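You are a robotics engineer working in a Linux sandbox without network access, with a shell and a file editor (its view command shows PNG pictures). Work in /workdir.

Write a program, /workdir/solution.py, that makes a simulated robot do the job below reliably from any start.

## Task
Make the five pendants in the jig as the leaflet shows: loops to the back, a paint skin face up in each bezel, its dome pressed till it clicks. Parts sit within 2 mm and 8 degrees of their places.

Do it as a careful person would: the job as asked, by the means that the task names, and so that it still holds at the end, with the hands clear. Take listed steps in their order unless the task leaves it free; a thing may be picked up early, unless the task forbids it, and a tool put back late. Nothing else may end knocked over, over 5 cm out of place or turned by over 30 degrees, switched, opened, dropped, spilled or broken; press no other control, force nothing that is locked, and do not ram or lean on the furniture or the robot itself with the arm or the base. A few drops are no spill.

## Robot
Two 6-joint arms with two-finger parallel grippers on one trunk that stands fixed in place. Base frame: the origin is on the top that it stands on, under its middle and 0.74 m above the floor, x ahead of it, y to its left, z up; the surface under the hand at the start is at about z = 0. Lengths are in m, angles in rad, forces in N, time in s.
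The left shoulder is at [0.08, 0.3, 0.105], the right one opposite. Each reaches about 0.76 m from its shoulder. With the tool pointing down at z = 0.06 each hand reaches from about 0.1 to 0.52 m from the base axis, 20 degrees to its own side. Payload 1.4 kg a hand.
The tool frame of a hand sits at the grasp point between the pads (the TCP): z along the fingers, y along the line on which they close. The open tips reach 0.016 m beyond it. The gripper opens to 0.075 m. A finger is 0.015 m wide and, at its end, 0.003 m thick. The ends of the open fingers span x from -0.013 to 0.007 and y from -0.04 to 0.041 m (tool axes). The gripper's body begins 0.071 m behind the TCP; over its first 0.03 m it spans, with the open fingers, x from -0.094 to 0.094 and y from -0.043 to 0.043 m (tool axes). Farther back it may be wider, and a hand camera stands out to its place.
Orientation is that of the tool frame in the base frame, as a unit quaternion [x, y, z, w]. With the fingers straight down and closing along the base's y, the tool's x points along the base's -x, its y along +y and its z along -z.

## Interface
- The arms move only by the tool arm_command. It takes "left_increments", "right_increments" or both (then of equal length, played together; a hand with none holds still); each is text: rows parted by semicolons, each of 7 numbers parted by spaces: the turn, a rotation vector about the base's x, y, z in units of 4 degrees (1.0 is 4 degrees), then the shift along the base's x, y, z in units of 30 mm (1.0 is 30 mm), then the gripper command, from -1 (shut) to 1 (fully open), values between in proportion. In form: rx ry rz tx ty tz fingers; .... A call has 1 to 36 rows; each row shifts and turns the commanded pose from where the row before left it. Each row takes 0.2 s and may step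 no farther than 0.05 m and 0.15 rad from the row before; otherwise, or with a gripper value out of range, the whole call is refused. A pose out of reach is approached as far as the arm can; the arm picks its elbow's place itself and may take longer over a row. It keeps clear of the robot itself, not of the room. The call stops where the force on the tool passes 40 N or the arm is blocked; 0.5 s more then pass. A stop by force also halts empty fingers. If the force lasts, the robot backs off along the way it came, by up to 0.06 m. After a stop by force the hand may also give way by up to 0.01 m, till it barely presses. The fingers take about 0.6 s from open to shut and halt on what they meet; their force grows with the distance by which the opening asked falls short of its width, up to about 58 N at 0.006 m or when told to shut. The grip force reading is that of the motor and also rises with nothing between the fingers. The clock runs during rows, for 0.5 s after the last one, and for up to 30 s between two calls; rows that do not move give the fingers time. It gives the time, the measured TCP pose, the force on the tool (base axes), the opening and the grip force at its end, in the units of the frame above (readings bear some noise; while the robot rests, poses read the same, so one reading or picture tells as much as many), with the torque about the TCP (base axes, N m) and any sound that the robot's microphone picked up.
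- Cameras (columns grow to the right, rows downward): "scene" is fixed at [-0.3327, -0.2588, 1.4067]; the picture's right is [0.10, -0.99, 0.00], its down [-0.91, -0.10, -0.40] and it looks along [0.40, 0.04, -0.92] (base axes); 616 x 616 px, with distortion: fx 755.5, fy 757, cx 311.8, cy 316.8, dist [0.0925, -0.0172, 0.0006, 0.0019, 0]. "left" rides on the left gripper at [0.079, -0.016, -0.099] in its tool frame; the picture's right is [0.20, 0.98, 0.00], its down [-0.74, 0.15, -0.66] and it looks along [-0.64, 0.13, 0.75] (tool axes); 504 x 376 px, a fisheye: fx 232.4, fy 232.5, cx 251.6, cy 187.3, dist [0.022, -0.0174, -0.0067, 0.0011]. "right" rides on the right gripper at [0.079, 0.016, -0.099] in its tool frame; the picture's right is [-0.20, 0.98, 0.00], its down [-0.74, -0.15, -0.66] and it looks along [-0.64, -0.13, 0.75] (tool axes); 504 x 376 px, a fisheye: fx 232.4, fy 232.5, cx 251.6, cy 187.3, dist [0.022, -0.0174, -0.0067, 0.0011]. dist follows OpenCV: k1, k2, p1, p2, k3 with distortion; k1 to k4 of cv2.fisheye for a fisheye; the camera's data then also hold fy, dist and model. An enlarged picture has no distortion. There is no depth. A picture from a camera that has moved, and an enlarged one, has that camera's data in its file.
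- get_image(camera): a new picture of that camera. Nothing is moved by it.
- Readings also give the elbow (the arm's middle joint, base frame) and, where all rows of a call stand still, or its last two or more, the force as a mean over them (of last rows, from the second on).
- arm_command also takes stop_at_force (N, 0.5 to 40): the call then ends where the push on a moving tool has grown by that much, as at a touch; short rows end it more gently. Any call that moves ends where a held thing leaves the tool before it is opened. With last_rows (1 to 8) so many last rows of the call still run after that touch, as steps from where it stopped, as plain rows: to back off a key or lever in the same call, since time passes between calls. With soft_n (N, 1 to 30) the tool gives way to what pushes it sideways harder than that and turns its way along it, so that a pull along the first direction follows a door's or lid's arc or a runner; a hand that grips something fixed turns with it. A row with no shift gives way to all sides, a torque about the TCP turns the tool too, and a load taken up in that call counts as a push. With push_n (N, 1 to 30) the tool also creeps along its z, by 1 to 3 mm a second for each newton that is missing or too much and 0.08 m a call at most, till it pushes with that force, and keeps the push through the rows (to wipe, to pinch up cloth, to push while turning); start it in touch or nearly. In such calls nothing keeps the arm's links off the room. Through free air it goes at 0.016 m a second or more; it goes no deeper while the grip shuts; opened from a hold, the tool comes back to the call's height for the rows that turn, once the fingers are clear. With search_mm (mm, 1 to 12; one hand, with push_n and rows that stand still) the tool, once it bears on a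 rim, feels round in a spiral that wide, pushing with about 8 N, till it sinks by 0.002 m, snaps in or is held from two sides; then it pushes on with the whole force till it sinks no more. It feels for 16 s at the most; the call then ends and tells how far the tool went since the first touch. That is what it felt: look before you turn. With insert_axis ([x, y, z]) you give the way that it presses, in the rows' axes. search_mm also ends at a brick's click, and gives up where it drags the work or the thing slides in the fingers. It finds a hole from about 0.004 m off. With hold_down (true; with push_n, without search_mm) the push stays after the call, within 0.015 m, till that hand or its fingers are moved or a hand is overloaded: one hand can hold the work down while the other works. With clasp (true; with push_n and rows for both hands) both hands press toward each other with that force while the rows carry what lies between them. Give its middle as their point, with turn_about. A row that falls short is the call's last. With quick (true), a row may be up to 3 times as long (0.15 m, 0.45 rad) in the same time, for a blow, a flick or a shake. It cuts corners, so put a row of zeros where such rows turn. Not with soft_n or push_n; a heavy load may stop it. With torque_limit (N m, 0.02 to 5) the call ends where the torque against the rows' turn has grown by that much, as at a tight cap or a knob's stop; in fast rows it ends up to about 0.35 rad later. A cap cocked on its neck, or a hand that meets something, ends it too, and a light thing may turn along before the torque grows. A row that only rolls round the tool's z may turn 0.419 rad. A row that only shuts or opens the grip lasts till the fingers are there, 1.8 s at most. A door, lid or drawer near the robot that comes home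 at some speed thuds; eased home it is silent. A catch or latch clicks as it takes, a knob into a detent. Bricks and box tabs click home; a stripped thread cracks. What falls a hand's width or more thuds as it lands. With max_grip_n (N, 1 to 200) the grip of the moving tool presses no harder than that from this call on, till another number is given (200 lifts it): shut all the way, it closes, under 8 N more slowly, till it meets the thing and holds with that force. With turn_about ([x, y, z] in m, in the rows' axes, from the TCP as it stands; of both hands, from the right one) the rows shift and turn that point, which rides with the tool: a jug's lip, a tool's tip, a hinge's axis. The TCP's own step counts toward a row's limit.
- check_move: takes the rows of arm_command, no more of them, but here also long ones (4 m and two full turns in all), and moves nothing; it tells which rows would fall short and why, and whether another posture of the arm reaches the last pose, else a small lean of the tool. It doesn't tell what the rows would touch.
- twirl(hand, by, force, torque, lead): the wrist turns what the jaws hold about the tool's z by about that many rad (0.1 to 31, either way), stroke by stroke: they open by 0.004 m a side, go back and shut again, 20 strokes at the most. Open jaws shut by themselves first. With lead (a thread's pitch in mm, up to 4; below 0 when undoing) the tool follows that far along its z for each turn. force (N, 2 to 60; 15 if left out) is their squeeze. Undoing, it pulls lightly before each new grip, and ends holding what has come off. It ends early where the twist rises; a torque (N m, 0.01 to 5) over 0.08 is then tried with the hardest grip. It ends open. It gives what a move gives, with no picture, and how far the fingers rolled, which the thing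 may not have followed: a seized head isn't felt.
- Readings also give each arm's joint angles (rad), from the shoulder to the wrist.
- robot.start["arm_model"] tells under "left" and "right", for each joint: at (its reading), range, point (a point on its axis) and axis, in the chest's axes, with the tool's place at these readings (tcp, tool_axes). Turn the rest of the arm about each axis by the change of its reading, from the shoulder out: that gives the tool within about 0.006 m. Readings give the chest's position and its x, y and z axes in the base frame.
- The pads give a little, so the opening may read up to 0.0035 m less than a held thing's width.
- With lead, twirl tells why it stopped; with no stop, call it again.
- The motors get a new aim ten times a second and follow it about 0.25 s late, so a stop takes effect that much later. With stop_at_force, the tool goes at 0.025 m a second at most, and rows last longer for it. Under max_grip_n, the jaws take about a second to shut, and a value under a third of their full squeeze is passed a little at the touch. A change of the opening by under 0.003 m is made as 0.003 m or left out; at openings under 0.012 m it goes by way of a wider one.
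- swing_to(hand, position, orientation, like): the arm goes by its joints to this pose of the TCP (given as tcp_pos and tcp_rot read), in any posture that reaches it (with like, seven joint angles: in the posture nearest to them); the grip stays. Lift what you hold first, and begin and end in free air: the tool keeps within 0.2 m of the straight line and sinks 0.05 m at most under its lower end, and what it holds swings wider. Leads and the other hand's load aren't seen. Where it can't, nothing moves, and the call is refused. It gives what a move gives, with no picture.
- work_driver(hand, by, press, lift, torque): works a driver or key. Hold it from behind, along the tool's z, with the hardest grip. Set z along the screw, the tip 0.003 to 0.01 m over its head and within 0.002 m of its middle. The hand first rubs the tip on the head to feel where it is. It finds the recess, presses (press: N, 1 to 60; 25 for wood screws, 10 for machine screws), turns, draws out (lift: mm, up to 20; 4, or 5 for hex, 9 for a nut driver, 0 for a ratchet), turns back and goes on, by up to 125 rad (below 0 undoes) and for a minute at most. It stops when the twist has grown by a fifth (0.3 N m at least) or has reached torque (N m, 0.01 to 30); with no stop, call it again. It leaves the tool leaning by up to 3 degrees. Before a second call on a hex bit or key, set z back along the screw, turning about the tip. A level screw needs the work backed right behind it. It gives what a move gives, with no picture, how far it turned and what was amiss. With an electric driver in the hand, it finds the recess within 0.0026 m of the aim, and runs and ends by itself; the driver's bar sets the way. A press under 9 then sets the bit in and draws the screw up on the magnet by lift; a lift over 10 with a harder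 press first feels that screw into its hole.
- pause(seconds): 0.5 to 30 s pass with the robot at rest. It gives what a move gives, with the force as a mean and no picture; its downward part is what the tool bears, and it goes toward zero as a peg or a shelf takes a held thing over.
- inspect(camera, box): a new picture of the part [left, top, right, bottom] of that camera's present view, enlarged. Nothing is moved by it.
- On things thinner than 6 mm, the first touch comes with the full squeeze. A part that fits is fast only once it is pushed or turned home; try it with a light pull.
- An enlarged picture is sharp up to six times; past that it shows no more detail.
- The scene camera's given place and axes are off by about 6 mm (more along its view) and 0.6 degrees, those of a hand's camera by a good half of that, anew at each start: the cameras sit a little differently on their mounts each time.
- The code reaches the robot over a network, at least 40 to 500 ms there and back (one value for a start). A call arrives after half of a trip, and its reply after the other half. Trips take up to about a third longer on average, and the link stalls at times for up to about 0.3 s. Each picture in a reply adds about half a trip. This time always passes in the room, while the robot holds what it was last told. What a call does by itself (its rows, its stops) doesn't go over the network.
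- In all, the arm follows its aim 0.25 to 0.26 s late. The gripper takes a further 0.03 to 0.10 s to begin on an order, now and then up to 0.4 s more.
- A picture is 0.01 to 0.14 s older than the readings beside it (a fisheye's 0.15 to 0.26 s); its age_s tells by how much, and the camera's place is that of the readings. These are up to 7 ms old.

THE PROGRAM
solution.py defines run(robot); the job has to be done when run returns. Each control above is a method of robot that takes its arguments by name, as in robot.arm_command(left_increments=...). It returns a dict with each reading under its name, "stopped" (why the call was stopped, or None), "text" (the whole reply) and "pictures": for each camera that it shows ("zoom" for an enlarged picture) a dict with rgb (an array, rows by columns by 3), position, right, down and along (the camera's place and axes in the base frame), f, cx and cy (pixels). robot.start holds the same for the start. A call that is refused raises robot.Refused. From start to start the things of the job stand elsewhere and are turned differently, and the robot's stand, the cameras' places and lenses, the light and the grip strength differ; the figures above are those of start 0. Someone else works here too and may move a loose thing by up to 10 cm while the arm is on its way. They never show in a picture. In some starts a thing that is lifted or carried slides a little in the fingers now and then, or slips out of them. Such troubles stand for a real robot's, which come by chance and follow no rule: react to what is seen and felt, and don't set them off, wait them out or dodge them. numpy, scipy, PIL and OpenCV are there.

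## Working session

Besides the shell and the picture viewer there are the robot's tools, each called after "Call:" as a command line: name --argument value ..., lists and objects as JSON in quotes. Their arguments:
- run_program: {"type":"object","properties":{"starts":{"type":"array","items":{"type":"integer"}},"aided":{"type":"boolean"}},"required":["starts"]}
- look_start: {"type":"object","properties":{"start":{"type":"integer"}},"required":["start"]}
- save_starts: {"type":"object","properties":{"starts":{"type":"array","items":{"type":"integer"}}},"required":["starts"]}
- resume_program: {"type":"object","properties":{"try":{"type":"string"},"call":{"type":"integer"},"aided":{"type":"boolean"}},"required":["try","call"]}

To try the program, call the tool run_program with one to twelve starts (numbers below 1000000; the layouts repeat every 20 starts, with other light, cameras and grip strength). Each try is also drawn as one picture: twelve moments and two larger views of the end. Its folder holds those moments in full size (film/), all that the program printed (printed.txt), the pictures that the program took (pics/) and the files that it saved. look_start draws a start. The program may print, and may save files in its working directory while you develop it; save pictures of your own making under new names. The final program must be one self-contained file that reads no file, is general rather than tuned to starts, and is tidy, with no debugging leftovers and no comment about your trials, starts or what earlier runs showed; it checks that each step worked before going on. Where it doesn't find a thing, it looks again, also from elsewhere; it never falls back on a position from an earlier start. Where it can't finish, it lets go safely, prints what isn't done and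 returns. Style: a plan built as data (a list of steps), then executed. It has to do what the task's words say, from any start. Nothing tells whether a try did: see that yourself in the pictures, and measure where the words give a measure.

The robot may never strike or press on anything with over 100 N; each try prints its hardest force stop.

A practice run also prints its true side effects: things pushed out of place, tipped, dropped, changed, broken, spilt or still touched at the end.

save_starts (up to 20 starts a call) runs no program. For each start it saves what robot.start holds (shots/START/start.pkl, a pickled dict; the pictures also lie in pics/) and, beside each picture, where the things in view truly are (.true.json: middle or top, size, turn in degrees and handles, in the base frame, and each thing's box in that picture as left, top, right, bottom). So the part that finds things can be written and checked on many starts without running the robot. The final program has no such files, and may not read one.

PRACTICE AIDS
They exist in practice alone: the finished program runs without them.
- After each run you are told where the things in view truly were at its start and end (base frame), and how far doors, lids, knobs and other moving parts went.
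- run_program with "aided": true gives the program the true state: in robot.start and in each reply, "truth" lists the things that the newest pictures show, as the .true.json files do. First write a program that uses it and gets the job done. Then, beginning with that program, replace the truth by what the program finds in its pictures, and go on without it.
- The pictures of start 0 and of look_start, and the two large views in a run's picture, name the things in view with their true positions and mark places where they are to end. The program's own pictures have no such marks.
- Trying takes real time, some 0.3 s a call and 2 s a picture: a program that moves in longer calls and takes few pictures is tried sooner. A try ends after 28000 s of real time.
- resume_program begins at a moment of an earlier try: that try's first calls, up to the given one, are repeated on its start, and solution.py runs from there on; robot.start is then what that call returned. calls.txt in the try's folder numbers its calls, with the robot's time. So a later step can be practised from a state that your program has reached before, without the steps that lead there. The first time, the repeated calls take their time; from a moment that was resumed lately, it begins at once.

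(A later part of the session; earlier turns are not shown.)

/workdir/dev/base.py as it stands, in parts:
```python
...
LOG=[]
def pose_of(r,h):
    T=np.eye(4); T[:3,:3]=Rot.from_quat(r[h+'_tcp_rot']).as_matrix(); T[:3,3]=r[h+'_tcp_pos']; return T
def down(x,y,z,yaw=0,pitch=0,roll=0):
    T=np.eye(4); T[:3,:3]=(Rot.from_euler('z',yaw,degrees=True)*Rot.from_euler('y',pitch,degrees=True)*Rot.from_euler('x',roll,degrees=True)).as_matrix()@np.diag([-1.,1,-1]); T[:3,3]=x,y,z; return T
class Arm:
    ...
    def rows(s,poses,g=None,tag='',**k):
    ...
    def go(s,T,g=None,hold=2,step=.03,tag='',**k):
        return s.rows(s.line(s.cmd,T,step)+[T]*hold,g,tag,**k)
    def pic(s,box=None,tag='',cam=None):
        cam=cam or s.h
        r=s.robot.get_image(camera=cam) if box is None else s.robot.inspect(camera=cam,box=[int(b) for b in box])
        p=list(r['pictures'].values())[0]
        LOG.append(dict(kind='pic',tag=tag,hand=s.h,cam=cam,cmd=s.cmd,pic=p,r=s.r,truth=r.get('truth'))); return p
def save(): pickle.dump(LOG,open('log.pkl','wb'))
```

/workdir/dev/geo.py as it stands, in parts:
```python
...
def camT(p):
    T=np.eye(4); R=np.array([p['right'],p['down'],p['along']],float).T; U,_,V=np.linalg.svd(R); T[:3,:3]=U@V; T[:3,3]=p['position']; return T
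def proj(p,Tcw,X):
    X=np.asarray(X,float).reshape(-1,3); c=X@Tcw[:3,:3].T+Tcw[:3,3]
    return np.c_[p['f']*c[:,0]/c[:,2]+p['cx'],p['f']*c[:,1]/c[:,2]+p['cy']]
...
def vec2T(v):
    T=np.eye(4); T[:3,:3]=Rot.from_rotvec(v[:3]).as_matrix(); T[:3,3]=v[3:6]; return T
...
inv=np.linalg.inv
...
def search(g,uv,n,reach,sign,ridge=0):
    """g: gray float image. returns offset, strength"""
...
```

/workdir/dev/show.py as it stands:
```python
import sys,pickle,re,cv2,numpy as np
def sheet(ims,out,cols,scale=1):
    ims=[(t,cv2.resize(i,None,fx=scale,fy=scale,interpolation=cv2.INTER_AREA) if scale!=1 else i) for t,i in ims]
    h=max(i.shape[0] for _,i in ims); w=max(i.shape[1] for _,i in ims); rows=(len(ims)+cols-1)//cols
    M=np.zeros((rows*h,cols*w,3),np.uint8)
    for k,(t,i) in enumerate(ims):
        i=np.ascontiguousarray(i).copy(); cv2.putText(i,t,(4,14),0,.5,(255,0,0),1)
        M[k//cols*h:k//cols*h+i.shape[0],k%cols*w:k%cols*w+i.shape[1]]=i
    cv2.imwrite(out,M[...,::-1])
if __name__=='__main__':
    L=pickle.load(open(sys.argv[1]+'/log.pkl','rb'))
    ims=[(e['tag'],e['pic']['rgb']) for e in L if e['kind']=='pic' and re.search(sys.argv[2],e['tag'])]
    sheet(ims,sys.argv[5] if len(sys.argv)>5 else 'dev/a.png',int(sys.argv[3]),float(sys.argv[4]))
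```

View /workdir/dev/a.png

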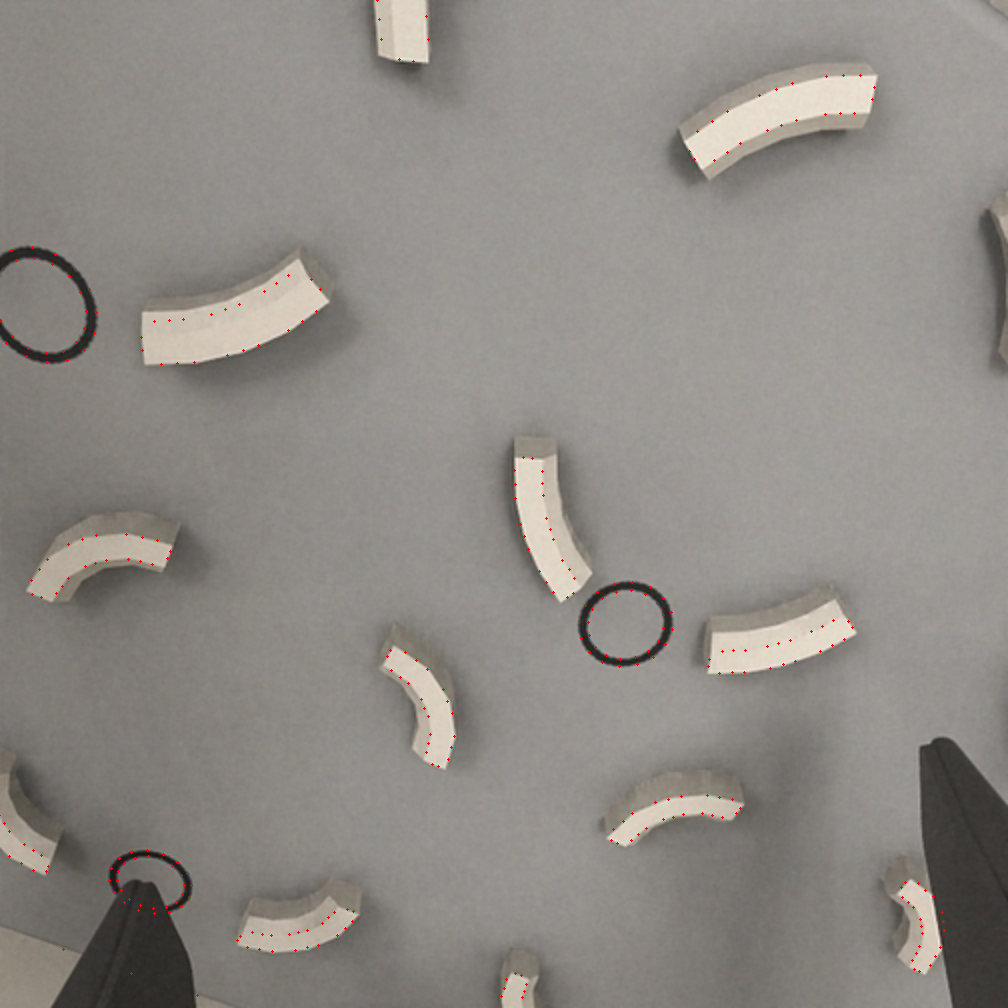

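```bash
cd /workdir; cat >> dev/base.py <<'E'
class Kin:
    J=[0,1,3,4,5,6]
    def __init__(s,start,h):
        m=start['arm_model'][h]; C=np.array(start['chest position'])
        s.at=np.array(m['at'])[s.J]; s.pt=np.array(m['point'])[s.J]+C; s.ax=np.array(m['axis'])[s.J]; s.ax/=np.linalg.norm(s.ax,axis=1)[:,None]
        s.T0=np.eye(4); s.T0[:3,:3]=Rot.from_matrix(np.array(m['tool_axes']).T).as_matrix(); s.T0[:3,3]=np.array(m['tcp'])+C
        s.range=np.array(m['range'])[s.J]
    def fk(s,q,jac=False):
        T=np.eye(4); A=[];P=[]
        for a,p,d in zip(s.ax,s.pt,q-s.at):
            A.append(T[:3,:3]@a); P.append(T[:3,:3]@p+T[:3,3])
            M=np.eye(4); M[:3,:3]=cv2.Rodrigues(a*d)[0]; M[:3,3]=p-M[:3,:3]@p; T=T@M
        T=T@s.T0
        if not jac: return T
        A=np.array(A); return T,np.r_[A.T,np.cross(A,T[:3,3]-np.array(P)).T]
    def ik(s,T,q):
        q=np.array(q,float)
        for _ in range(30):
            F,J=s.fk(q,True); e=np.r_[Rot.from_matrix(T[:3,:3]@F[:3,:3].T).as_rotvec(),T[:3,3]-F[:3,3]]
            d=np.linalg.solve(J.T@J+1e-7*np.eye(6),J.T@e); q+=d*min(1,.4/max(np.abs(d).max(),1e-9))
            if np.abs(d).max()<1e-7: break
        return q
E
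cat > dev/e2.py <<'E'
def run(robot):
    R=Arm(robot,'right'); L=Arm(robot,'left'); K=Kin(robot.start,'right')
    LOG.append(dict(kind='start',start=robot.start))
    R.go(down(.27,-.19,.10)); R.go(down(.29,-.19,.06))
    q=K.ik(R.cmd,np.array(R.r['right_joint angles'])[K.J])
    sg=np.array([1,1,1,-1,1,1])
    for d in [.01,.02,.03]+list(np.arange(.028,-.0101,-.002))+list(np.arange(-.008,.0301,.002))+[0,.02,0,.015,.005,.015,0,.03,.012,.0]:
        R.rows([K.fk(q+sg*d)],tag='h'); R.pic([150,30,350,230],'h')
    for A,y in ((R,-.3),(L,.33)):
        A.go(down(A.cmd[0,3],A.cmd[1,3],.12)); A.go(down(.19 if A is R else .33,y,.12))
        A.go(down(.19 if A is R else .33,y,.06))
        for g in (1,.6,.1,-.4,-1):
            A.go(A.cmd,g,hold=4); A.pic([175,110,335,270],A.h+'fing%g'%g)
            if g in (.1,-1): A.pic([205,125,295,215],A.h+'fingz%g'%g)
    R.go(down(.19,-.3,.15),0); R.go(down(.25,-.15,.25))
    s=robot.start['pictures']['scene']
    for k,T in enumerate((down(.25,-.1,.3,90,-70),down(.25,-.1,.3,90,-70)@np.array([[0,-1,0,0],[1,0,0,0],[0,0,1,0],[0,0,0,1.]]))):
        R.go(T); d=T[:3,3]-s['position']; u=s['f']*(d@s['right'])/(d@s['along'])+s['cx']; v=s['f']*(d@s['down'])/(d@s['along'])+s['cy']
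        R.pic([u-52,v-52,u+52,v+52],'side%d'%k,'scene')
    save()
E
cat dev/base.py dev/e2.py > solution.py
```

```text
(no output)
```

Call:
run_program --starts '[5]'

```text
start 5: the program ran to its end; ended at 132 s after 144 calls; force stops 0; side effects: none; picture: runs/006_start5/film.png
truly, at the start (base frame, m): round bezel middle [0.236, -0.011, 0.02], turned -57.0 degrees; round paint skin middle [0.332, -0.378, 0.016], turned -122.0 degrees; oval bezel middle [0.147, 0.178, 0.02], turned -71.0 degrees; oval paint skin middle [0.24, 0.145, 0.016], turned -70.0 degrees; round bezel middle [0.303, 0.02, 0.02], turned -61.0 degrees; round paint skin middle [0.21, 0.208, 0.016], turned -65.0 degrees; square bezel middle [0.206, 0.052, 0.02], turned -58.0 degrees; square paint skin middle [0.306, -0.443, 0.016], turned -107.0 degrees; square bezel middle [0.177, 0.114, 0.02], turned -77.0 degrees; square paint skin middle [0.27, 0.081, 0.016], turned -55.0 degrees; round glass dome middle [0.237, -0.415, 0.021], turned -120.0 degrees; oval glass dome middle [0.28, -0.508, 0.021], turned -116.0 degrees; round glass dome middle [0.185, -0.545, 0.021], turned -112.0 degrees; square glass dome middle [0.263, -0.35, 0.021], turned -108.0 degrees; square glass dome middle [0.211, -0.48, 0.021], turned -104.0 degrees; dome board middle [0.258, -0.461, 0.008], turned -112.0 degrees
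truly, at the end (base frame, m): round bezel middle [0.236, -0.011, 0.02], turned -57.0 degrees; round paint skin middle [0.332, -0.378, 0.016], turned -122.0 degrees; oval bezel middle [0.147, 0.178, 0.02], turned -71.0 degrees; oval paint skin middle [0.24, 0.145, 0.016], turned -70.0 degrees; round bezel middle [0.303, 0.02, 0.02], turned -61.0 degrees; round paint skin middle [0.21, 0.208, 0.016], turned -65.0 degrees; square bezel middle [0.206, 0.052, 0.02], turned -58.0 degrees; square paint skin middle [0.306, -0.443, 0.016], turned -107.0 degrees; square bezel middle [0.177, 0.114, 0.02], turned -77.0 degrees; square paint skin middle [0.27, 0.081, 0.016], turned -55.0 degrees; round glass dome middle [0.237, -0.415, 0.021], turned -120.0 degrees; oval glass dome middle [0.28, -0.508, 0.021], turned -116.0 degrees; square glass dome middle [0.263, -0.35, 0.021], turned -108.0 degrees; square glass dome middle [0.211, -0.48, 0.021], turned -104.0 degrees; bezel board middle [0.222, 0.097, 0.008], turned -65.0 degrees; dome board middle [0.258, -0.461, 0.008], turned -112.0 degrees
```

```bash
cd /workdir; D=$(ls -d runs/* | tail -1); python3 dev/show.py $D 'fingz|side' 3 1
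```

```text
(no output)
```

View /workdir/dev/a.png

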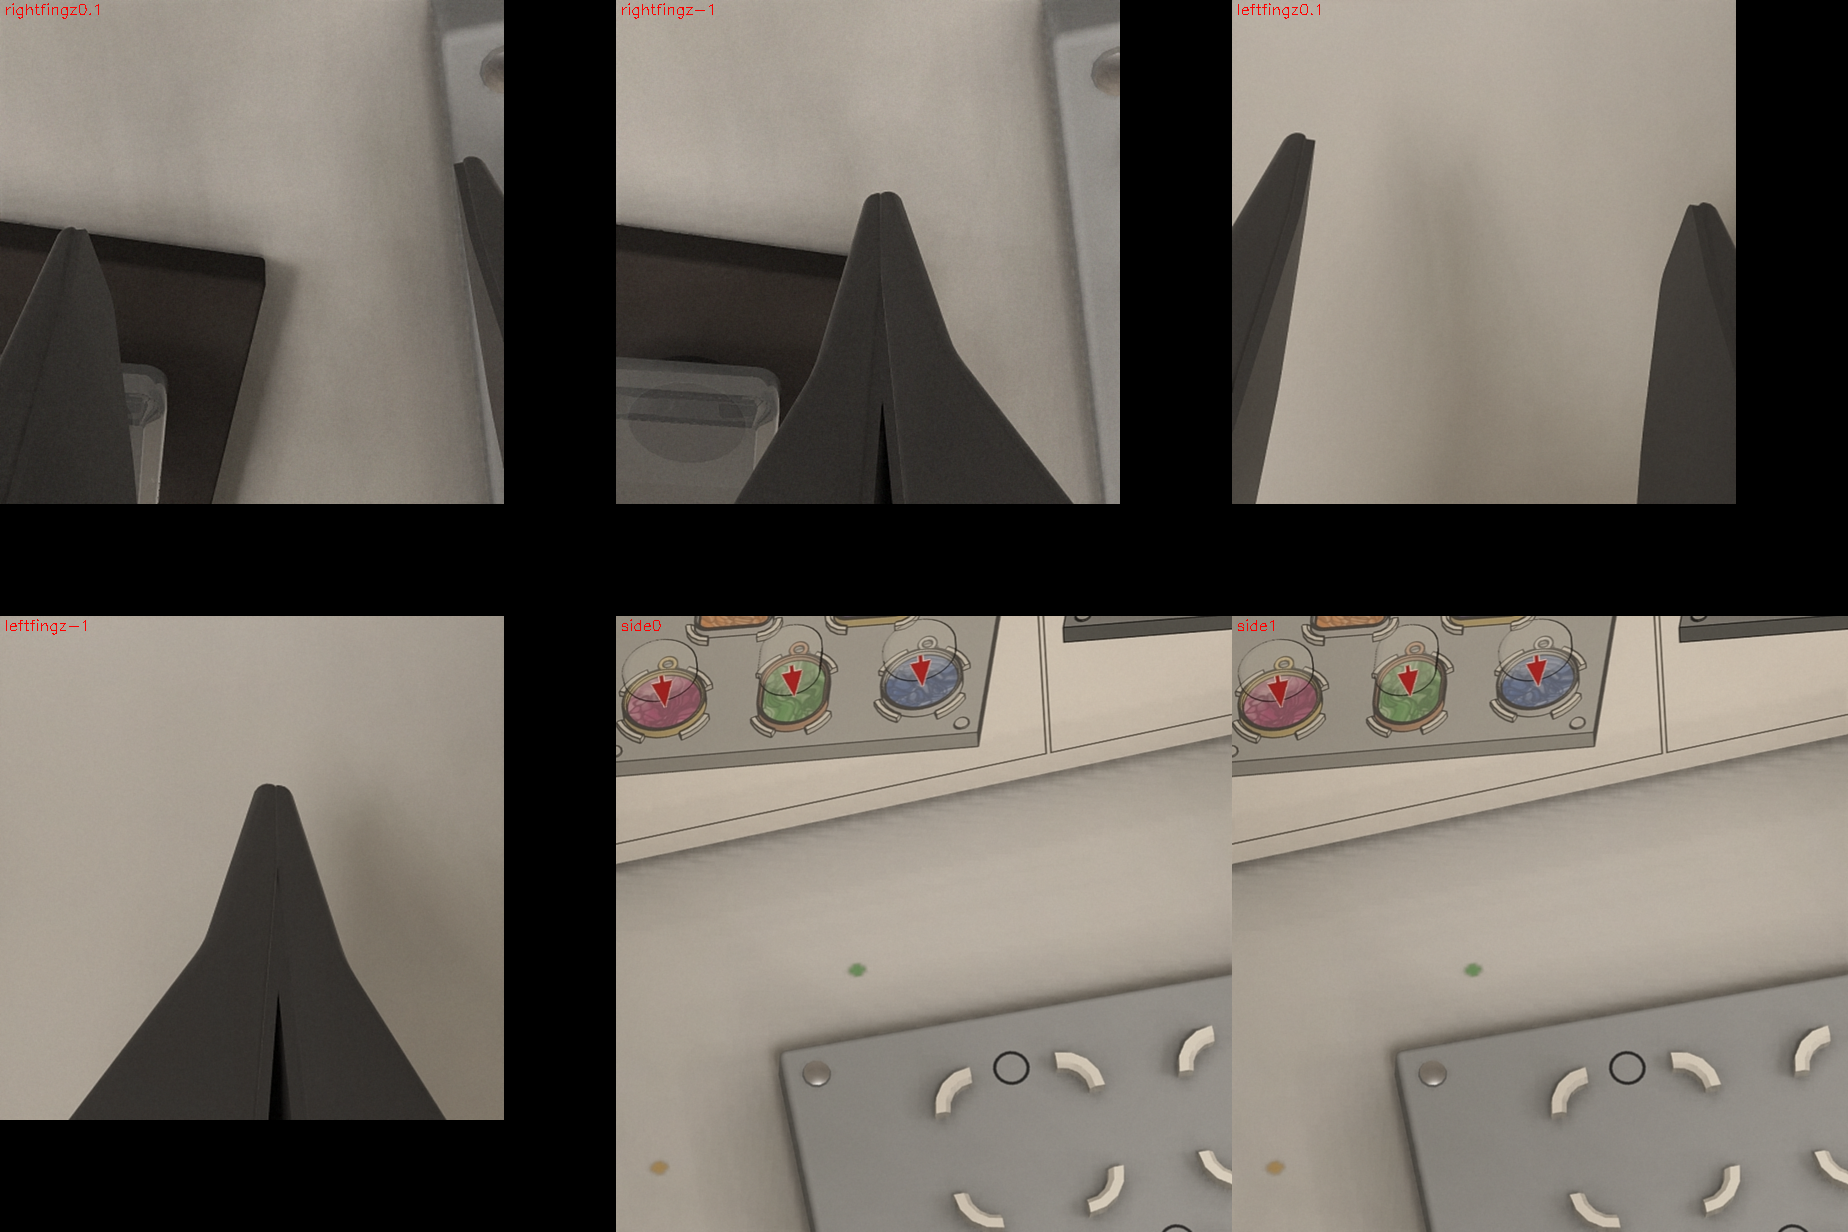

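```bash
cd /workdir; cat > dev/hyst.py <<'E'
import sys; sys.path.insert(0,'dev')
from geo import *
from base import Kin,pose_of
def jigmodel():
    X=[];N=[];S=[]
    def add(p,n,z,s): X.append([p[0],p[1],z]);N.append([n[0],n[1],0]);S.append(s)
    for (cx,cy,a,b,R,t0,t1) in [(-35,30,12.3,12.3,12.2,0,90),(35,30,12.3,12.3,12.2,0,90),(-66,-34,0,0,25.93,24,66),(66,-34,0,0,25.93,24,66),(0,-34,.6,6.8,22,23,67)]:
        t=np.radians(np.linspace(t0,t1,4)); u=np.c_[np.cos(t),np.sin(t)]
        for m in ((1,1),(1,-1),(-1,1),(-1,-1)):
            m=np.array(m); c=np.array([cx,cy])+m*[a,b]
            for k in range(3):
                n=u[k]+u[k+1]; n=n/np.linalg.norm(n)*m
                for f in (.25,.5,.75): add(c+R*(u[k]*(1-f)+u[k+1]*f)*m,n,4.85,-1)
            for k,sg in ((0,-1),(3,1)):
                for f in (1,2): add(c+(R-f)*u[k]*m,sg*np.array([-u[k][1],u[k][0]])*m,4.85,-1)
    for c in [(-35,53.62),(35,53.62),(-66,-8.85),(66,-8.85),(0,-5.7)]:
        for t in np.arange(16)*np.pi/8:
            u=np.array([np.cos(t),np.sin(t)]); add(c+5.16*u,u,0,1); add(c+4.22*u,u,0,-1)
    return np.array(X)/1000,np.array(N,float),np.array(S)
def fit(pic,T,reaches=(5,3,1.5)):
    X,N,S=jigmodel(); g=pic['rgb'].astype(np.float32).mean(2)
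    for reach in reaches:
        uv=proj(pic,T,X); tt=proj(pic,T,X+1e-4*np.cross([0,0,1],N))-uv; n=np.c_[-tt[:,1],tt[:,0]]; n/=np.linalg.norm(n,axis=1)[:,None]
        n*=np.sign(((proj(pic,T,X+1e-4*N)-uv)*n).sum(1))[:,None]
        off,st=search(g,uv,n,reach,S); ok=(st>4)&(uv>8).all(1)&(uv<496).all(1); u=uv[ok]+off[ok,None]*n[ok]
        r=least_squares(lambda v:((proj(pic,T@vec2T(v/1000),X[ok])-u)*n[ok]).sum(1),np.zeros(6),loss='cauchy',f_scale=.3); T=T@vec2T(r.x/1000)
    return T,np.median(np.abs(r.fun))
if __name__=='__main__':
    L=pickle.load(open('runs/006_start5/log.pkl','rb')); K=Kin(L[0]['start'],'right')
    for e in L[-4:]: print(e['tag'],e['r']['right_tcp_pos'],e['r']['right_tcp_rot'],e['cmd'][:3,3],e['r']['right_joint angles'])
    J=np.eye(4); J[:3,:3]=Rot.from_euler('z',-90.18,degrees=True).as_matrix(); J[:3,3]=.2707,-.1943,.010
    C=vec2T(np.r_[np.radians([-2,-1.1,0]),-.0113,-.002,.0018]); q0=None
    for e in L:
        if e['kind']=='pic' and e['tag']=='h':
            p=e['pic']; Wc=camT(p); T,m=fit(p,inv(Wc)@J@C); C=inv(J)@Wc@T
            qr=np.array(e['r']['right_joint angles'])[K.J]
            if q0 is None: Tc=inv(pose_of(e['r'],'right'))@Wc; Jw=Wc@T
            qc=K.ik(e['cmd'],qr); qm=K.ik(Wc@inv(Tc),qr); qt=K.ik(Jw@inv(T)@inv(Tc),qr)
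            if q0 is None: q0=qc
            f=lambda v:' '.join('%5.1f'%x for x in v*1000)
            print('%5.1f'%((qc-q0)[0]*1000),'lag',f(qc-qm),'| true-read',f(qt-qm),'|',f((Jw@inv(T)@inv(Tc)-Wc@inv(Tc))[:3,3]),'%.2f'%m)
E
python3 dev/hyst.py
```

```text
 [0.1952, -0.2764, 0.1835] [-0.27, 0.925, 0.184, 0.195] [ 0.25 -0.1   0.3 ] [-0.246, -0.553, 0.0, 2.0, 1.524, 1.052, -0.768]
side0 [0.1952, -0.2764, 0.1835] [-0.27, 0.925, 0.184, 0.195] [ 0.25 -0.1   0.3 ] [-0.246, -0.553, 0.0, 2.0, 1.524, 1.052, -0.768]
 [0.1948, -0.2734, 0.1815] [-0.257, 0.93, 0.193, 0.177] [ 0.25 -0.1   0.3 ] [-0.225, -0.529, 0.0, 2.0, 1.527, 1.059, -0.726]
side1 [0.1948, -0.2734, 0.1815] [-0.257, 0.93, 0.193, 0.177] [ 0.25 -0.1   0.3 ] [-0.225, -0.529, 0.0, 2.0, 1.527, 1.059, -0.726]
  0.0 lag  -1.5   7.6   3.7  -2.0   8.2  -1.5 | true-read  -0.0  -0.0  -0.0   0.0   0.0  -0.0 |   0.0   0.0   0.0 0.12
 10.0 lag   2.1   7.2   5.2  -1.8   9.9   2.9 | true-read  -2.5  -1.1   1.1   0.3  -0.8  -1.2 |  -0.1  -0.7   0.1 0.13
 20.0 lag  -1.2  12.8   4.3  -3.0   4.9   2.0 | true-read  -3.5  -1.1   2.1  -0.4  -1.8  -2.3 |  -0.2  -0.8  -0.1 0.12
 18.0 lag  -5.0  10.5   2.6  -1.4   2.9  -1.9 | true-read  -3.4  -1.4   2.6  -0.8  -1.7  -2.2 |  -0.2  -0.8  -0.2 0.13
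 16.0 lag  -6.6   8.1   0.6   0.1   0.8  -3.7 | true-read  -2.9  -1.3   2.6  -1.4  -1.7  -2.0 |  -0.2  -0.6  -0.2 0.13
 14.0 lag  -6.5   6.2  -1.5   2.8  -0.1  -5.0 | true-read  -0.7  -1.2   2.6  -0.8  -0.6  -1.4 |  -0.5  -0.4  -0.2 0.13
 12.0 lag  -7.4   4.2  -3.7   4.6  -2.1  -6.9 | true-read   0.4  -1.2   2.4  -1.0  -0.6  -1.3 |  -0.5  -0.1  -0.2 0.12
 10.0 lag  -9.5   2.1  -5.3   6.1  -4.1  -8.8 | true-read   0.3  -1.2   2.6  -1.6  -0.7  -1.4 |  -0.4  -0.0  -0.3 0.13
  8.0 lag  -8.2   0.6  -7.5   8.5  -3.0  -9.1 | true-read   2.7  -0.8   2.1  -1.1   0.7  -0.4 |  -0.6   0.4  -0.3 0.12
  6.0 lag -10.0  -1.5  -9.1   8.9  -5.0 -11.0 | true-read   2.8  -1.1   2.4  -1.6   0.6  -0.4 |  -0.6   0.4  -0.3 0.14
  4.0 lag -11.7  -3.2  -9.9   6.5  -7.0 -12.9 | true-read   2.8  -0.7   3.1  -2.3   0.6  -0.3 |  -0.6   0.4  -0.5 0.13
  2.0 lag -12.3  -5.2 -10.8   7.8  -9.1 -13.7 | true-read   2.3  -0.8   2.9  -2.3   0.6  -0.5 |  -0.5   0.3  -0.5 0.13
 -0.0 lag -11.3  -4.3 -13.5  11.1  -7.5 -14.5 | true-read   2.9  -0.6   1.9  -1.1   1.4  -0.2 |  -0.5   0.3  -0.3 0.13
 -2.0 lag -13.0  -6.1 -14.7  11.7  -9.5 -16.3 | true-read   3.1  -0.3   2.0  -1.6   1.5   0.1 |  -0.5   0.4  -0.4 0.12
 -4.0 lag -11.9  -6.3 -12.8   9.9  -9.0  -8.6 | true-read   2.5   0.1   1.2  -1.0   1.6  -0.3 |  -0.3   0.3  -0.3 0.13
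 -6.0 lag  -9.5  -5.7 -13.8   9.3  -8.5  -8.0 | true-read   3.6  -0.1   0.7  -0.5   2.1   0.7 |  -0.4   0.5  -0.2 0.13
 -8.0 lag -12.1  -7.4 -14.0   8.0  -8.2 -11.0 | true-read   2.3  -0.5   1.0  -0.4   2.1  -0.9 |  -0.3   0.1  -0.1 0.13
-10.0 lag -11.6  -7.0 -15.5   7.1  -9.9 -11.4 | true-read   3.2  -0.4   0.9  -0.5   2.1   0.1 |  -0.3   0.4  -0.1 0.13
-12.0 lag -10.9  -7.9 -10.1   5.5  -9.6 -13.2 | true-read   2.6  -0.3   1.5  -1.0   2.3  -0.3 |  -0.3   0.1  -0.3 0.13
-14.0 lag -11.7  -9.7 -10.2   3.6 -11.6 -13.9 | true-read   2.6  -0.1   0.6  -0.4   2.3  -0.2 |  -0.2   0.2  -0.1 0.13
-16.0 lag  -8.3  -7.3 -11.7   6.0  -3.6  -5.3 | true-read   3.1  -0.4   0.9  -0.2   2.3   0.1 |  -0.4   0.3  -0.1 0.13
-18.0 lag  -7.7  -9.7  -8.4   4.8  -5.3  -4.3 | true-read   2.8  -0.7   1.2  -0.5   2.8   0.5 |  -0.3   0.2  -0.1 0.14
-20.0 lag  -5.8  -9.2  -9.3   4.7  -3.9  -5.8 | true-read   3.6   0.5  -0.4   0.1   3.0   0.3 |  -0.1   0.4  -0.1 0.12
-18.0 lag  -5.0  -6.6  -7.4   3.2  -2.5  -4.3 | true-read   2.4   0.5  -0.9   0.7   2.5  -0.1 |  -0.0   0.2   0.1 0.13
-16.0 lag  -3.3  -4.4  -5.4   1.6  -0.4  -2.5 | true-read   2.1   0.6  -1.0   1.1   2.7  -0.3 |  -0.0   0.1   0.1 0.12
-14.0 lag  -2.8  -3.4  -2.5   0.0   1.5  -1.0 | true-read   0.5  -0.5  -0.2   1.6   2.5  -0.8 |  -0.2  -0.4   0.2 0.12
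-12.0 lag  -3.4  -1.3  -0.6  -2.1   1.5  -0.2 | true-read  -2.0  -0.6  -0.1   1.4   1.2  -0.8 |   0.1  -0.8   0.2 0.12
-10.0 lag  -2.2   1.0   0.8  -2.5   3.5   1.3 | true-read  -2.2  -0.3  -0.6   1.8   1.2  -0.9 |   0.1  -0.8   0.2 0.13
 -8.0 lag  -0.8   3.2   3.1  -1.9   5.6   3.0 | true-read  -2.6  -0.3   0.1   1.1   1.4  -1.2 |   0.1  -1.0   0.1 0.12
 -6.0 lag  -1.5   4.9   5.3  -4.4   5.6   4.7 | true-read  -2.9  -0.4   0.4   0.7   0.4  -1.6 |   0.1  -0.9   0.1 0.13
 -4.0 lag   0.1   6.8   6.7  -4.5   7.6   6.1 | true-read  -2.8  -0.6   0.4   0.7   0.6  -1.4 |   0.1  -0.9   0.1 0.13
 -2.0 lag  -0.2   8.2   6.1  -4.1   9.8   5.6 | true-read  -2.2  -1.2   0.3   1.6   0.7  -1.1 |  -0.1  -0.8   0.3 0.12
 -0.0 lag  -5.2   9.6   4.0  -3.0   3.6   3.5 | true-read  -2.7  -1.7   0.7   1.0  -0.2  -1.2 |  -0.1  -0.8   0.3 0.12
  2.0 lag  -3.0  11.6   3.9  -2.8   5.6   5.7 | true-read  -2.4  -1.6   0.4   1.4  -0.2  -1.0 |  -0.1  -0.7   0.4 0.12
  4.0 lag  -1.0  14.4   4.4  -4.6   7.6   7.4 | true-read  -2.3  -0.6   0.3   0.6  -0.2  -1.2 |   0.0  -0.6   0.1 0.12
  6.0 lag  -0.3  16.0   1.5  -1.5   9.4   7.6 | true-read  -2.4  -0.6   0.7   0.3  -0.4  -1.2 |   0.0  -0.6   0.0 0.13
  8.0 lag  -0.5  10.6   2.7  -2.7   7.1   3.7 | true-read  -1.8  -0.3   0.5   0.4  -0.9  -0.7 |  -0.1  -0.4  -0.0 0.13
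 10.0 lag   0.9  11.5   2.1  -1.4   9.1   5.4 | true-read  -2.3  -1.4   1.5   0.4  -1.0  -1.0 |  -0.3  -0.6   0.1 0.13
 12.0 lag  -1.6  13.7   3.2  -3.9   3.4   5.6 | true-read  -2.6  -0.5   1.1  -0.3  -1.0  -1.3 |  -0.0  -0.6  -0.1 0.13
 14.0 lag  -0.8  12.3   4.5  -0.9   5.3   6.5 | true-read  -2.2  -0.9   2.1  -0.2  -1.3  -1.1 |  -0.4  -0.6  -0.2 0.13
 16.0 lag  -0.5  14.8  -0.9   1.6   7.2   7.2 | true-read  -3.3  -0.7   2.0  -0.4  -1.4  -1.8 |  -0.2  -0.8  -0.2 0.13
 18.0 lag  -0.9   5.6   1.7  -0.7   5.9   1.6 | true-read  -2.5  -1.8   2.9  -0.8  -1.9  -0.7 |  -0.4  -0.6  -0.2 0.13
 20.0 lag   1.0   7.1   3.5  -1.8   8.0   3.4 | true-read  -2.1  -1.9   3.0  -0.9  -1.2  -0.7 |  -0.4  -0.6  -0.2 0.12
-10.0 lag  -7.9  -9.2 -13.0   8.8  -6.3  -6.4 | true-read   4.5  -0.9   1.5   0.6   2.1   1.0 |  -0.9   0.5  -0.1 0.12
 10.0 lag  -0.4  10.5   3.0  -0.1   4.0   1.6 | true-read  -2.2  -1.2   1.9  -0.3  -0.8  -0.7 |  -0.2  -0.6  -0.1 0.13
-10.0 lag  -6.4  -8.8 -13.6   9.2  -5.7  -6.5 | true-read   3.1  -0.6   1.0  -0.4   1.7  -0.1 |  -0.4   0.4  -0.1 0.12
  5.0 lag  -2.7   5.3   2.8  -1.3   0.9  -0.2 | true-read  -2.6  -1.3   2.1  -0.4  -0.3  -1.1 |  -0.2  -0.8  -0.1 0.13
 -5.0 lag  -7.7  -3.9  -7.4   6.0  -6.1  -7.3 | true-read   2.3  -0.6   1.9  -1.5   1.2  -0.6 |  -0.4   0.2  -0.3 0.14
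  5.0 lag  -0.0   6.1   2.3  -3.0   3.2   2.2 | true-read  -0.0  -0.6   1.6  -0.4   0.5  -1.1 |  -0.3  -0.3  -0.2 0.13
-10.0 lag  -6.5  -8.8  -8.8   2.2  -2.1  -4.6 | true-read   3.0  -0.5   1.2  -1.0   2.0   0.1 |  -0.3   0.3  -0.2 0.13
 20.0 lag  -0.8  13.4   7.2  -1.1   5.2   4.5 | true-read  -2.2  -4.7   1.7   0.5  -1.1  -0.7 |  -0.2  -0.5   0.8 0.14
  2.0 lag  -9.2  -4.1  -9.7   5.3  -4.8  -4.4 | true-read   3.8  -1.2   2.0  -0.4   1.6  -0.2 |  -0.8   0.4  -0.2 0.13
-10.0 lag  -8.6 -11.6 -13.3   9.6  -7.5  -6.6 | true-read   2.5   0.2   1.9  -2.1   2.0  -0.5 |  -0.2   0.2  -0.5 0.12
```

```bash
cd /workdir; python3 - <<'E'
import sys; sys.path.insert(0,'dev')
from geo import *
from base import pose_of
from show import sheet
L=pickle.load(open('runs/006_start5/log.pkl','rb'))
ims=[]
for e in L:
    if e['kind']=='pic' and 'fing' in e['tag']:
        p=e['pic']; h=e['hand']; C=inv(pose_of(e['r'],h))@camT(p)
        print(e['tag'],e['r'][h+'_width'],p['f'],p['cx'],p['cy'],C[:3,3].round(4),C[:3,:3].T.round(4).tolist() if e['tag'][-2:]=='g1' else '')
        if e['tag'] in('leftfing1','leftfing0.6','leftfing-0.4'):
            ims.append((e['tag'],cv2.resize((np.clip(p['rgb'][:330]/150.,0,1)**.8*255).astype(np.uint8),None,fx=1.5,fy=1.5,interpolation=cv2.INTER_CUBIC)))
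        if e['tag']=='leftfingz0.1': ims.append((e['tag'],cv2.resize((np.clip(p['rgb'][100:430]/150.,0,1)**.8*255).astype(np.uint8),None,fx=1.5,fy=1.5,interpolation=cv2.INTER_CUBIC)))
sheet(ims,'dev/a.png',2)
E
```

```text
rightfing1 0.0749 674.0 240.2 242.7 [ 0.0784  0.0165 -0.0992] [[-0.2035, 0.9791, -0.0007], [-0.7393, -0.1542, -0.6555], [-0.6419, -0.1329, 0.7552]]
rightfing0.6 0.06 674.0 240.2 242.7 [ 0.0784  0.0165 -0.0992] 
rightfing0.1 0.041 674.0 240.2 242.7 [ 0.0786  0.0163 -0.0991] 
rightfingz0.1 0.041 1257.9 261.0 350.2 [ 0.0786  0.0163 -0.0991] 
rightfing-0.4 0.0232 674.0 240.2 242.7 [ 0.0785  0.0163 -0.0992] 
rightfing-1 0.0 674.0 240.2 242.7 [ 0.0784  0.0166 -0.0991] 
rightfingz-1 0.0 1257.9 261.0 350.2 [ 0.0785  0.0165 -0.0991] 
leftfing1 0.0749 674.0 240.2 242.7 [ 0.0798 -0.0165 -0.0986] [[0.2032, 0.9791, -0.0025], [-0.7381, 0.1515, -0.6574], [-0.6433, 0.1354, 0.7535]]
leftfing0.6 0.06 674.0 240.2 242.7 [ 0.0797 -0.0167 -0.0988] 
leftfing0.1 0.041 674.0 240.2 242.7 [ 0.0796 -0.0167 -0.0988] 
leftfingz0.1 0.041 1257.9 261.0 350.2 [ 0.0796 -0.0167 -0.0988] 
leftfing-0.4 0.0232 674.0 240.2 242.7 [ 0.0796 -0.0167 -0.0989] 
leftfing-1 0.0 674.0 240.2 242.7 [ 0.0795 -0.0167 -0.0989] 
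leftfingz-1 0.0 1257.9 261.0 350.2 [ 0.0795 -0.0167 -0.0989] 
```

View /workdir/dev/a.png

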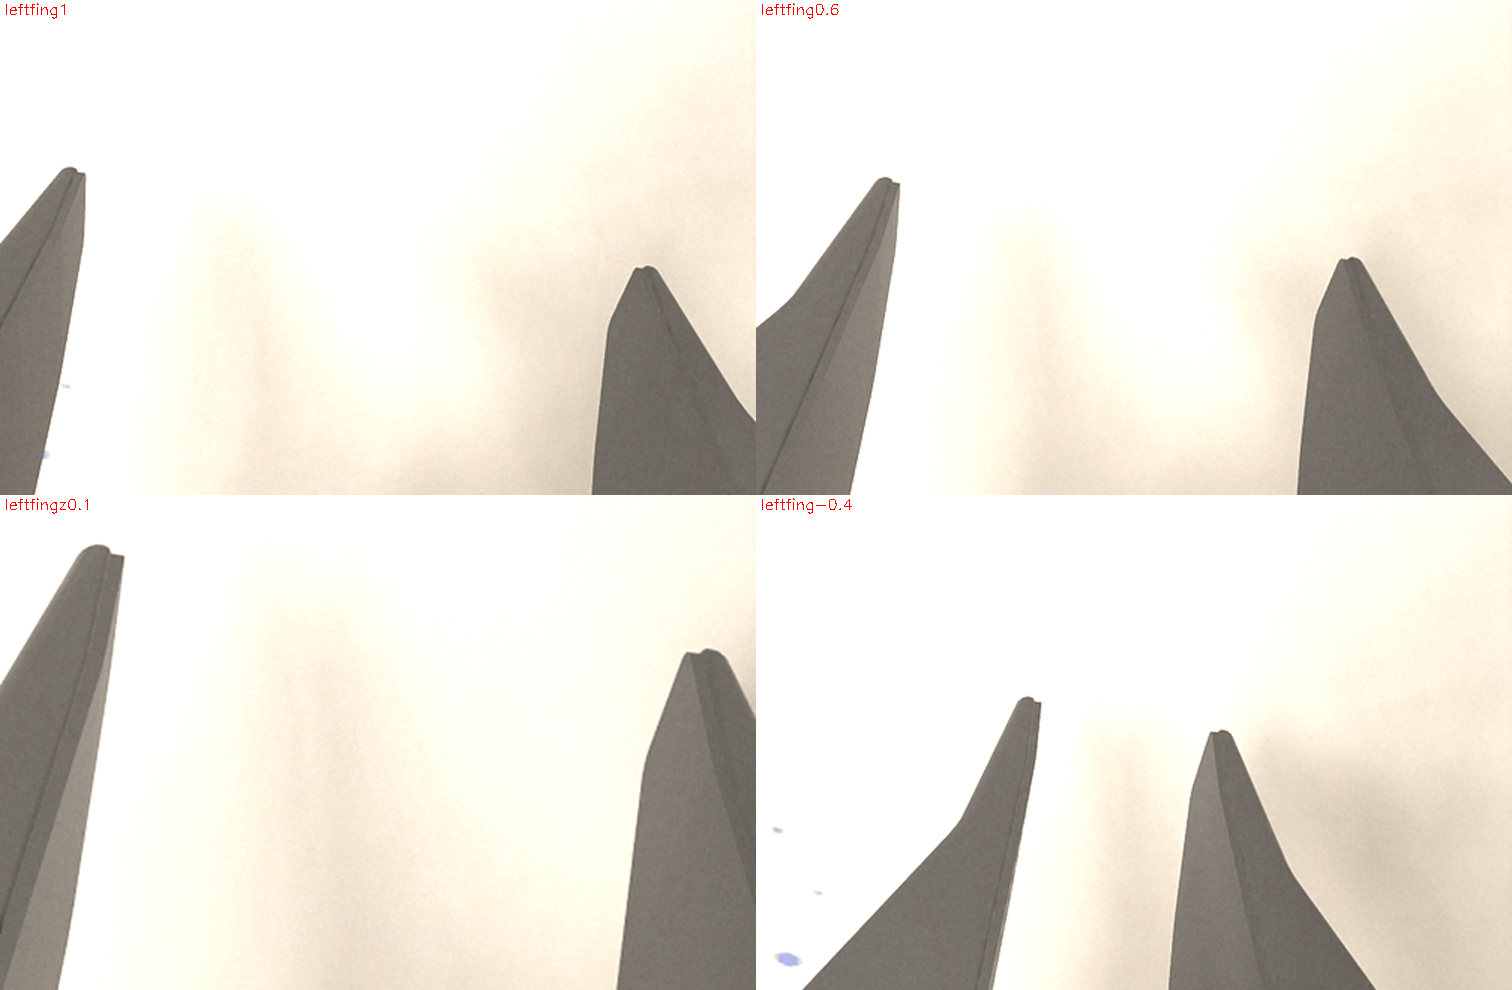

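```bash
cd /workdir; cat > dev/e3.py <<'E'
def run(robot):
    R=Arm(robot,'right'); L=Arm(robot,'left')
    LOG.append(dict(kind='start',start=robot.start))
    s=robot.start['pictures']['scene']
    def shot(P,tag):
        d=np.array(P)-s['position']; u=s['f']*(d@s['right'])/(d@s['along'])+s['cx']; v=s['f']*(d@s['down'])/(d@s['along'])+s['cy']
        R.pic([u-50,v-50,u+50,v+50],tag,'scene')
    R.go(down(.3,-.3,.11)); R.go(down(.02,-.52,.08,-60)); 
    for yaw in (-60,-150):
        R.go(down(.02,-.52,.06,yaw),.2); shot(R.cmd[:3,3],'side%d'%yaw)
    R.go(down(.02,-.52,.06,-90)); 
    shot((.18,-.58,.015),'domes'); shot((.2,-.47,.015),'domes2'); shot((.2,-.05,.015),'bez');shot((.25,-.3,.015),'jig')
    for A in (R,L):
        for g in (1,.6,.1,-.4,-.8,-1):
            A.go(A.cmd,g,hold=4); A.pic([185,105,325,245],A.h+'fing%g'%g)
    save()
E
cat dev/base.py dev/e3.py > solution.py
```

```text
(no output)
```

Call:
run_program --starts '[14]'

```text
start 14: the program ran to its end; ended at 48 s after 35 calls; force stops 0; side effects: none; picture: runs/007_start14/film.png
truly, at the start (base frame, m): round bezel middle [0.136, -0.075, 0.02], turned -87.0 degrees; round paint skin middle [0.306, -0.462, 0.016], turned -107.0 degrees; oval bezel middle [0.153, 0.133, 0.02], turned -101.0 degrees; oval paint skin middle [0.217, 0.058, 0.016], turned -100.0 degrees; round bezel middle [0.21, -0.081, 0.02], turned -91.0 degrees; round paint skin middle [0.222, 0.128, 0.016], turned -95.0 degrees; square bezel middle [0.141, -0.005, 0.02], turned -88.0 degrees; square paint skin middle [0.297, -0.531, 0.016], turned -92.0 degrees; square bezel middle [0.147, 0.063, 0.02], turned -107.0 degrees; square paint skin middle [0.211, -0.011, 0.016], turned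 -85.0 degrees; round glass dome middle [0.224, -0.522, 0.021], turned -105.0 degrees; oval glass dome middle [0.288, -0.6, 0.021], turned -101.0 degrees; round glass dome middle [0.206, -0.661, 0.021], turned -97.0 degrees; square glass dome middle [0.232, -0.452, 0.021], turned -93.0 degrees; square glass dome middle [0.215, -0.591, 0.021], turned -89.0 degrees; leaflet middle [0.507, -0.322, 0.133], turned -93.0 degrees
truly, at the end (base frame, m): round bezel middle [0.136, -0.075, 0.02], turned -87.0 degrees; oval bezel middle [0.153, 0.133, 0.02], turned -101.0 degrees; oval paint skin middle [0.217, 0.058, 0.016], turned -100.0 degrees; round bezel middle [0.21, -0.081, 0.02], turned -91.0 degrees; round paint skin middle [0.222, 0.128, 0.016], turned -95.0 degrees; square bezel middle [0.141, -0.005, 0.02], turned -88.0 degrees; square paint skin middle [0.297, -0.531, 0.016], turned -92.0 degrees; square bezel middle [0.147, 0.063, 0.02], turned -107.0 degrees; square paint skin middle [0.211, -0.011, 0.016], turned -85.0 degrees; round glass dome middle [0.224, -0.522, 0.021], turned -105.0 degrees; oval glass dome middle [0.288, -0.6, 0.021], turned -101.0 degrees; round glass dome middle [0.206, -0.661, 0.021], turned -97.0 degrees; square glass dome middle [0.215, -0.591, 0.021], turned -89.0 degrees; dome board middle [0.256, -0.561, 0.008], turned -97.0 degrees; bezel board middle [0.177, 0.027, 0.008], turned -95.0 degrees
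```

```bash
cd /workdir; D=$(ls -d runs/* | tail -1); python3 dev/show.py $D 'domes|side|bez|jig' 3 1
```

```text
(no output)
```

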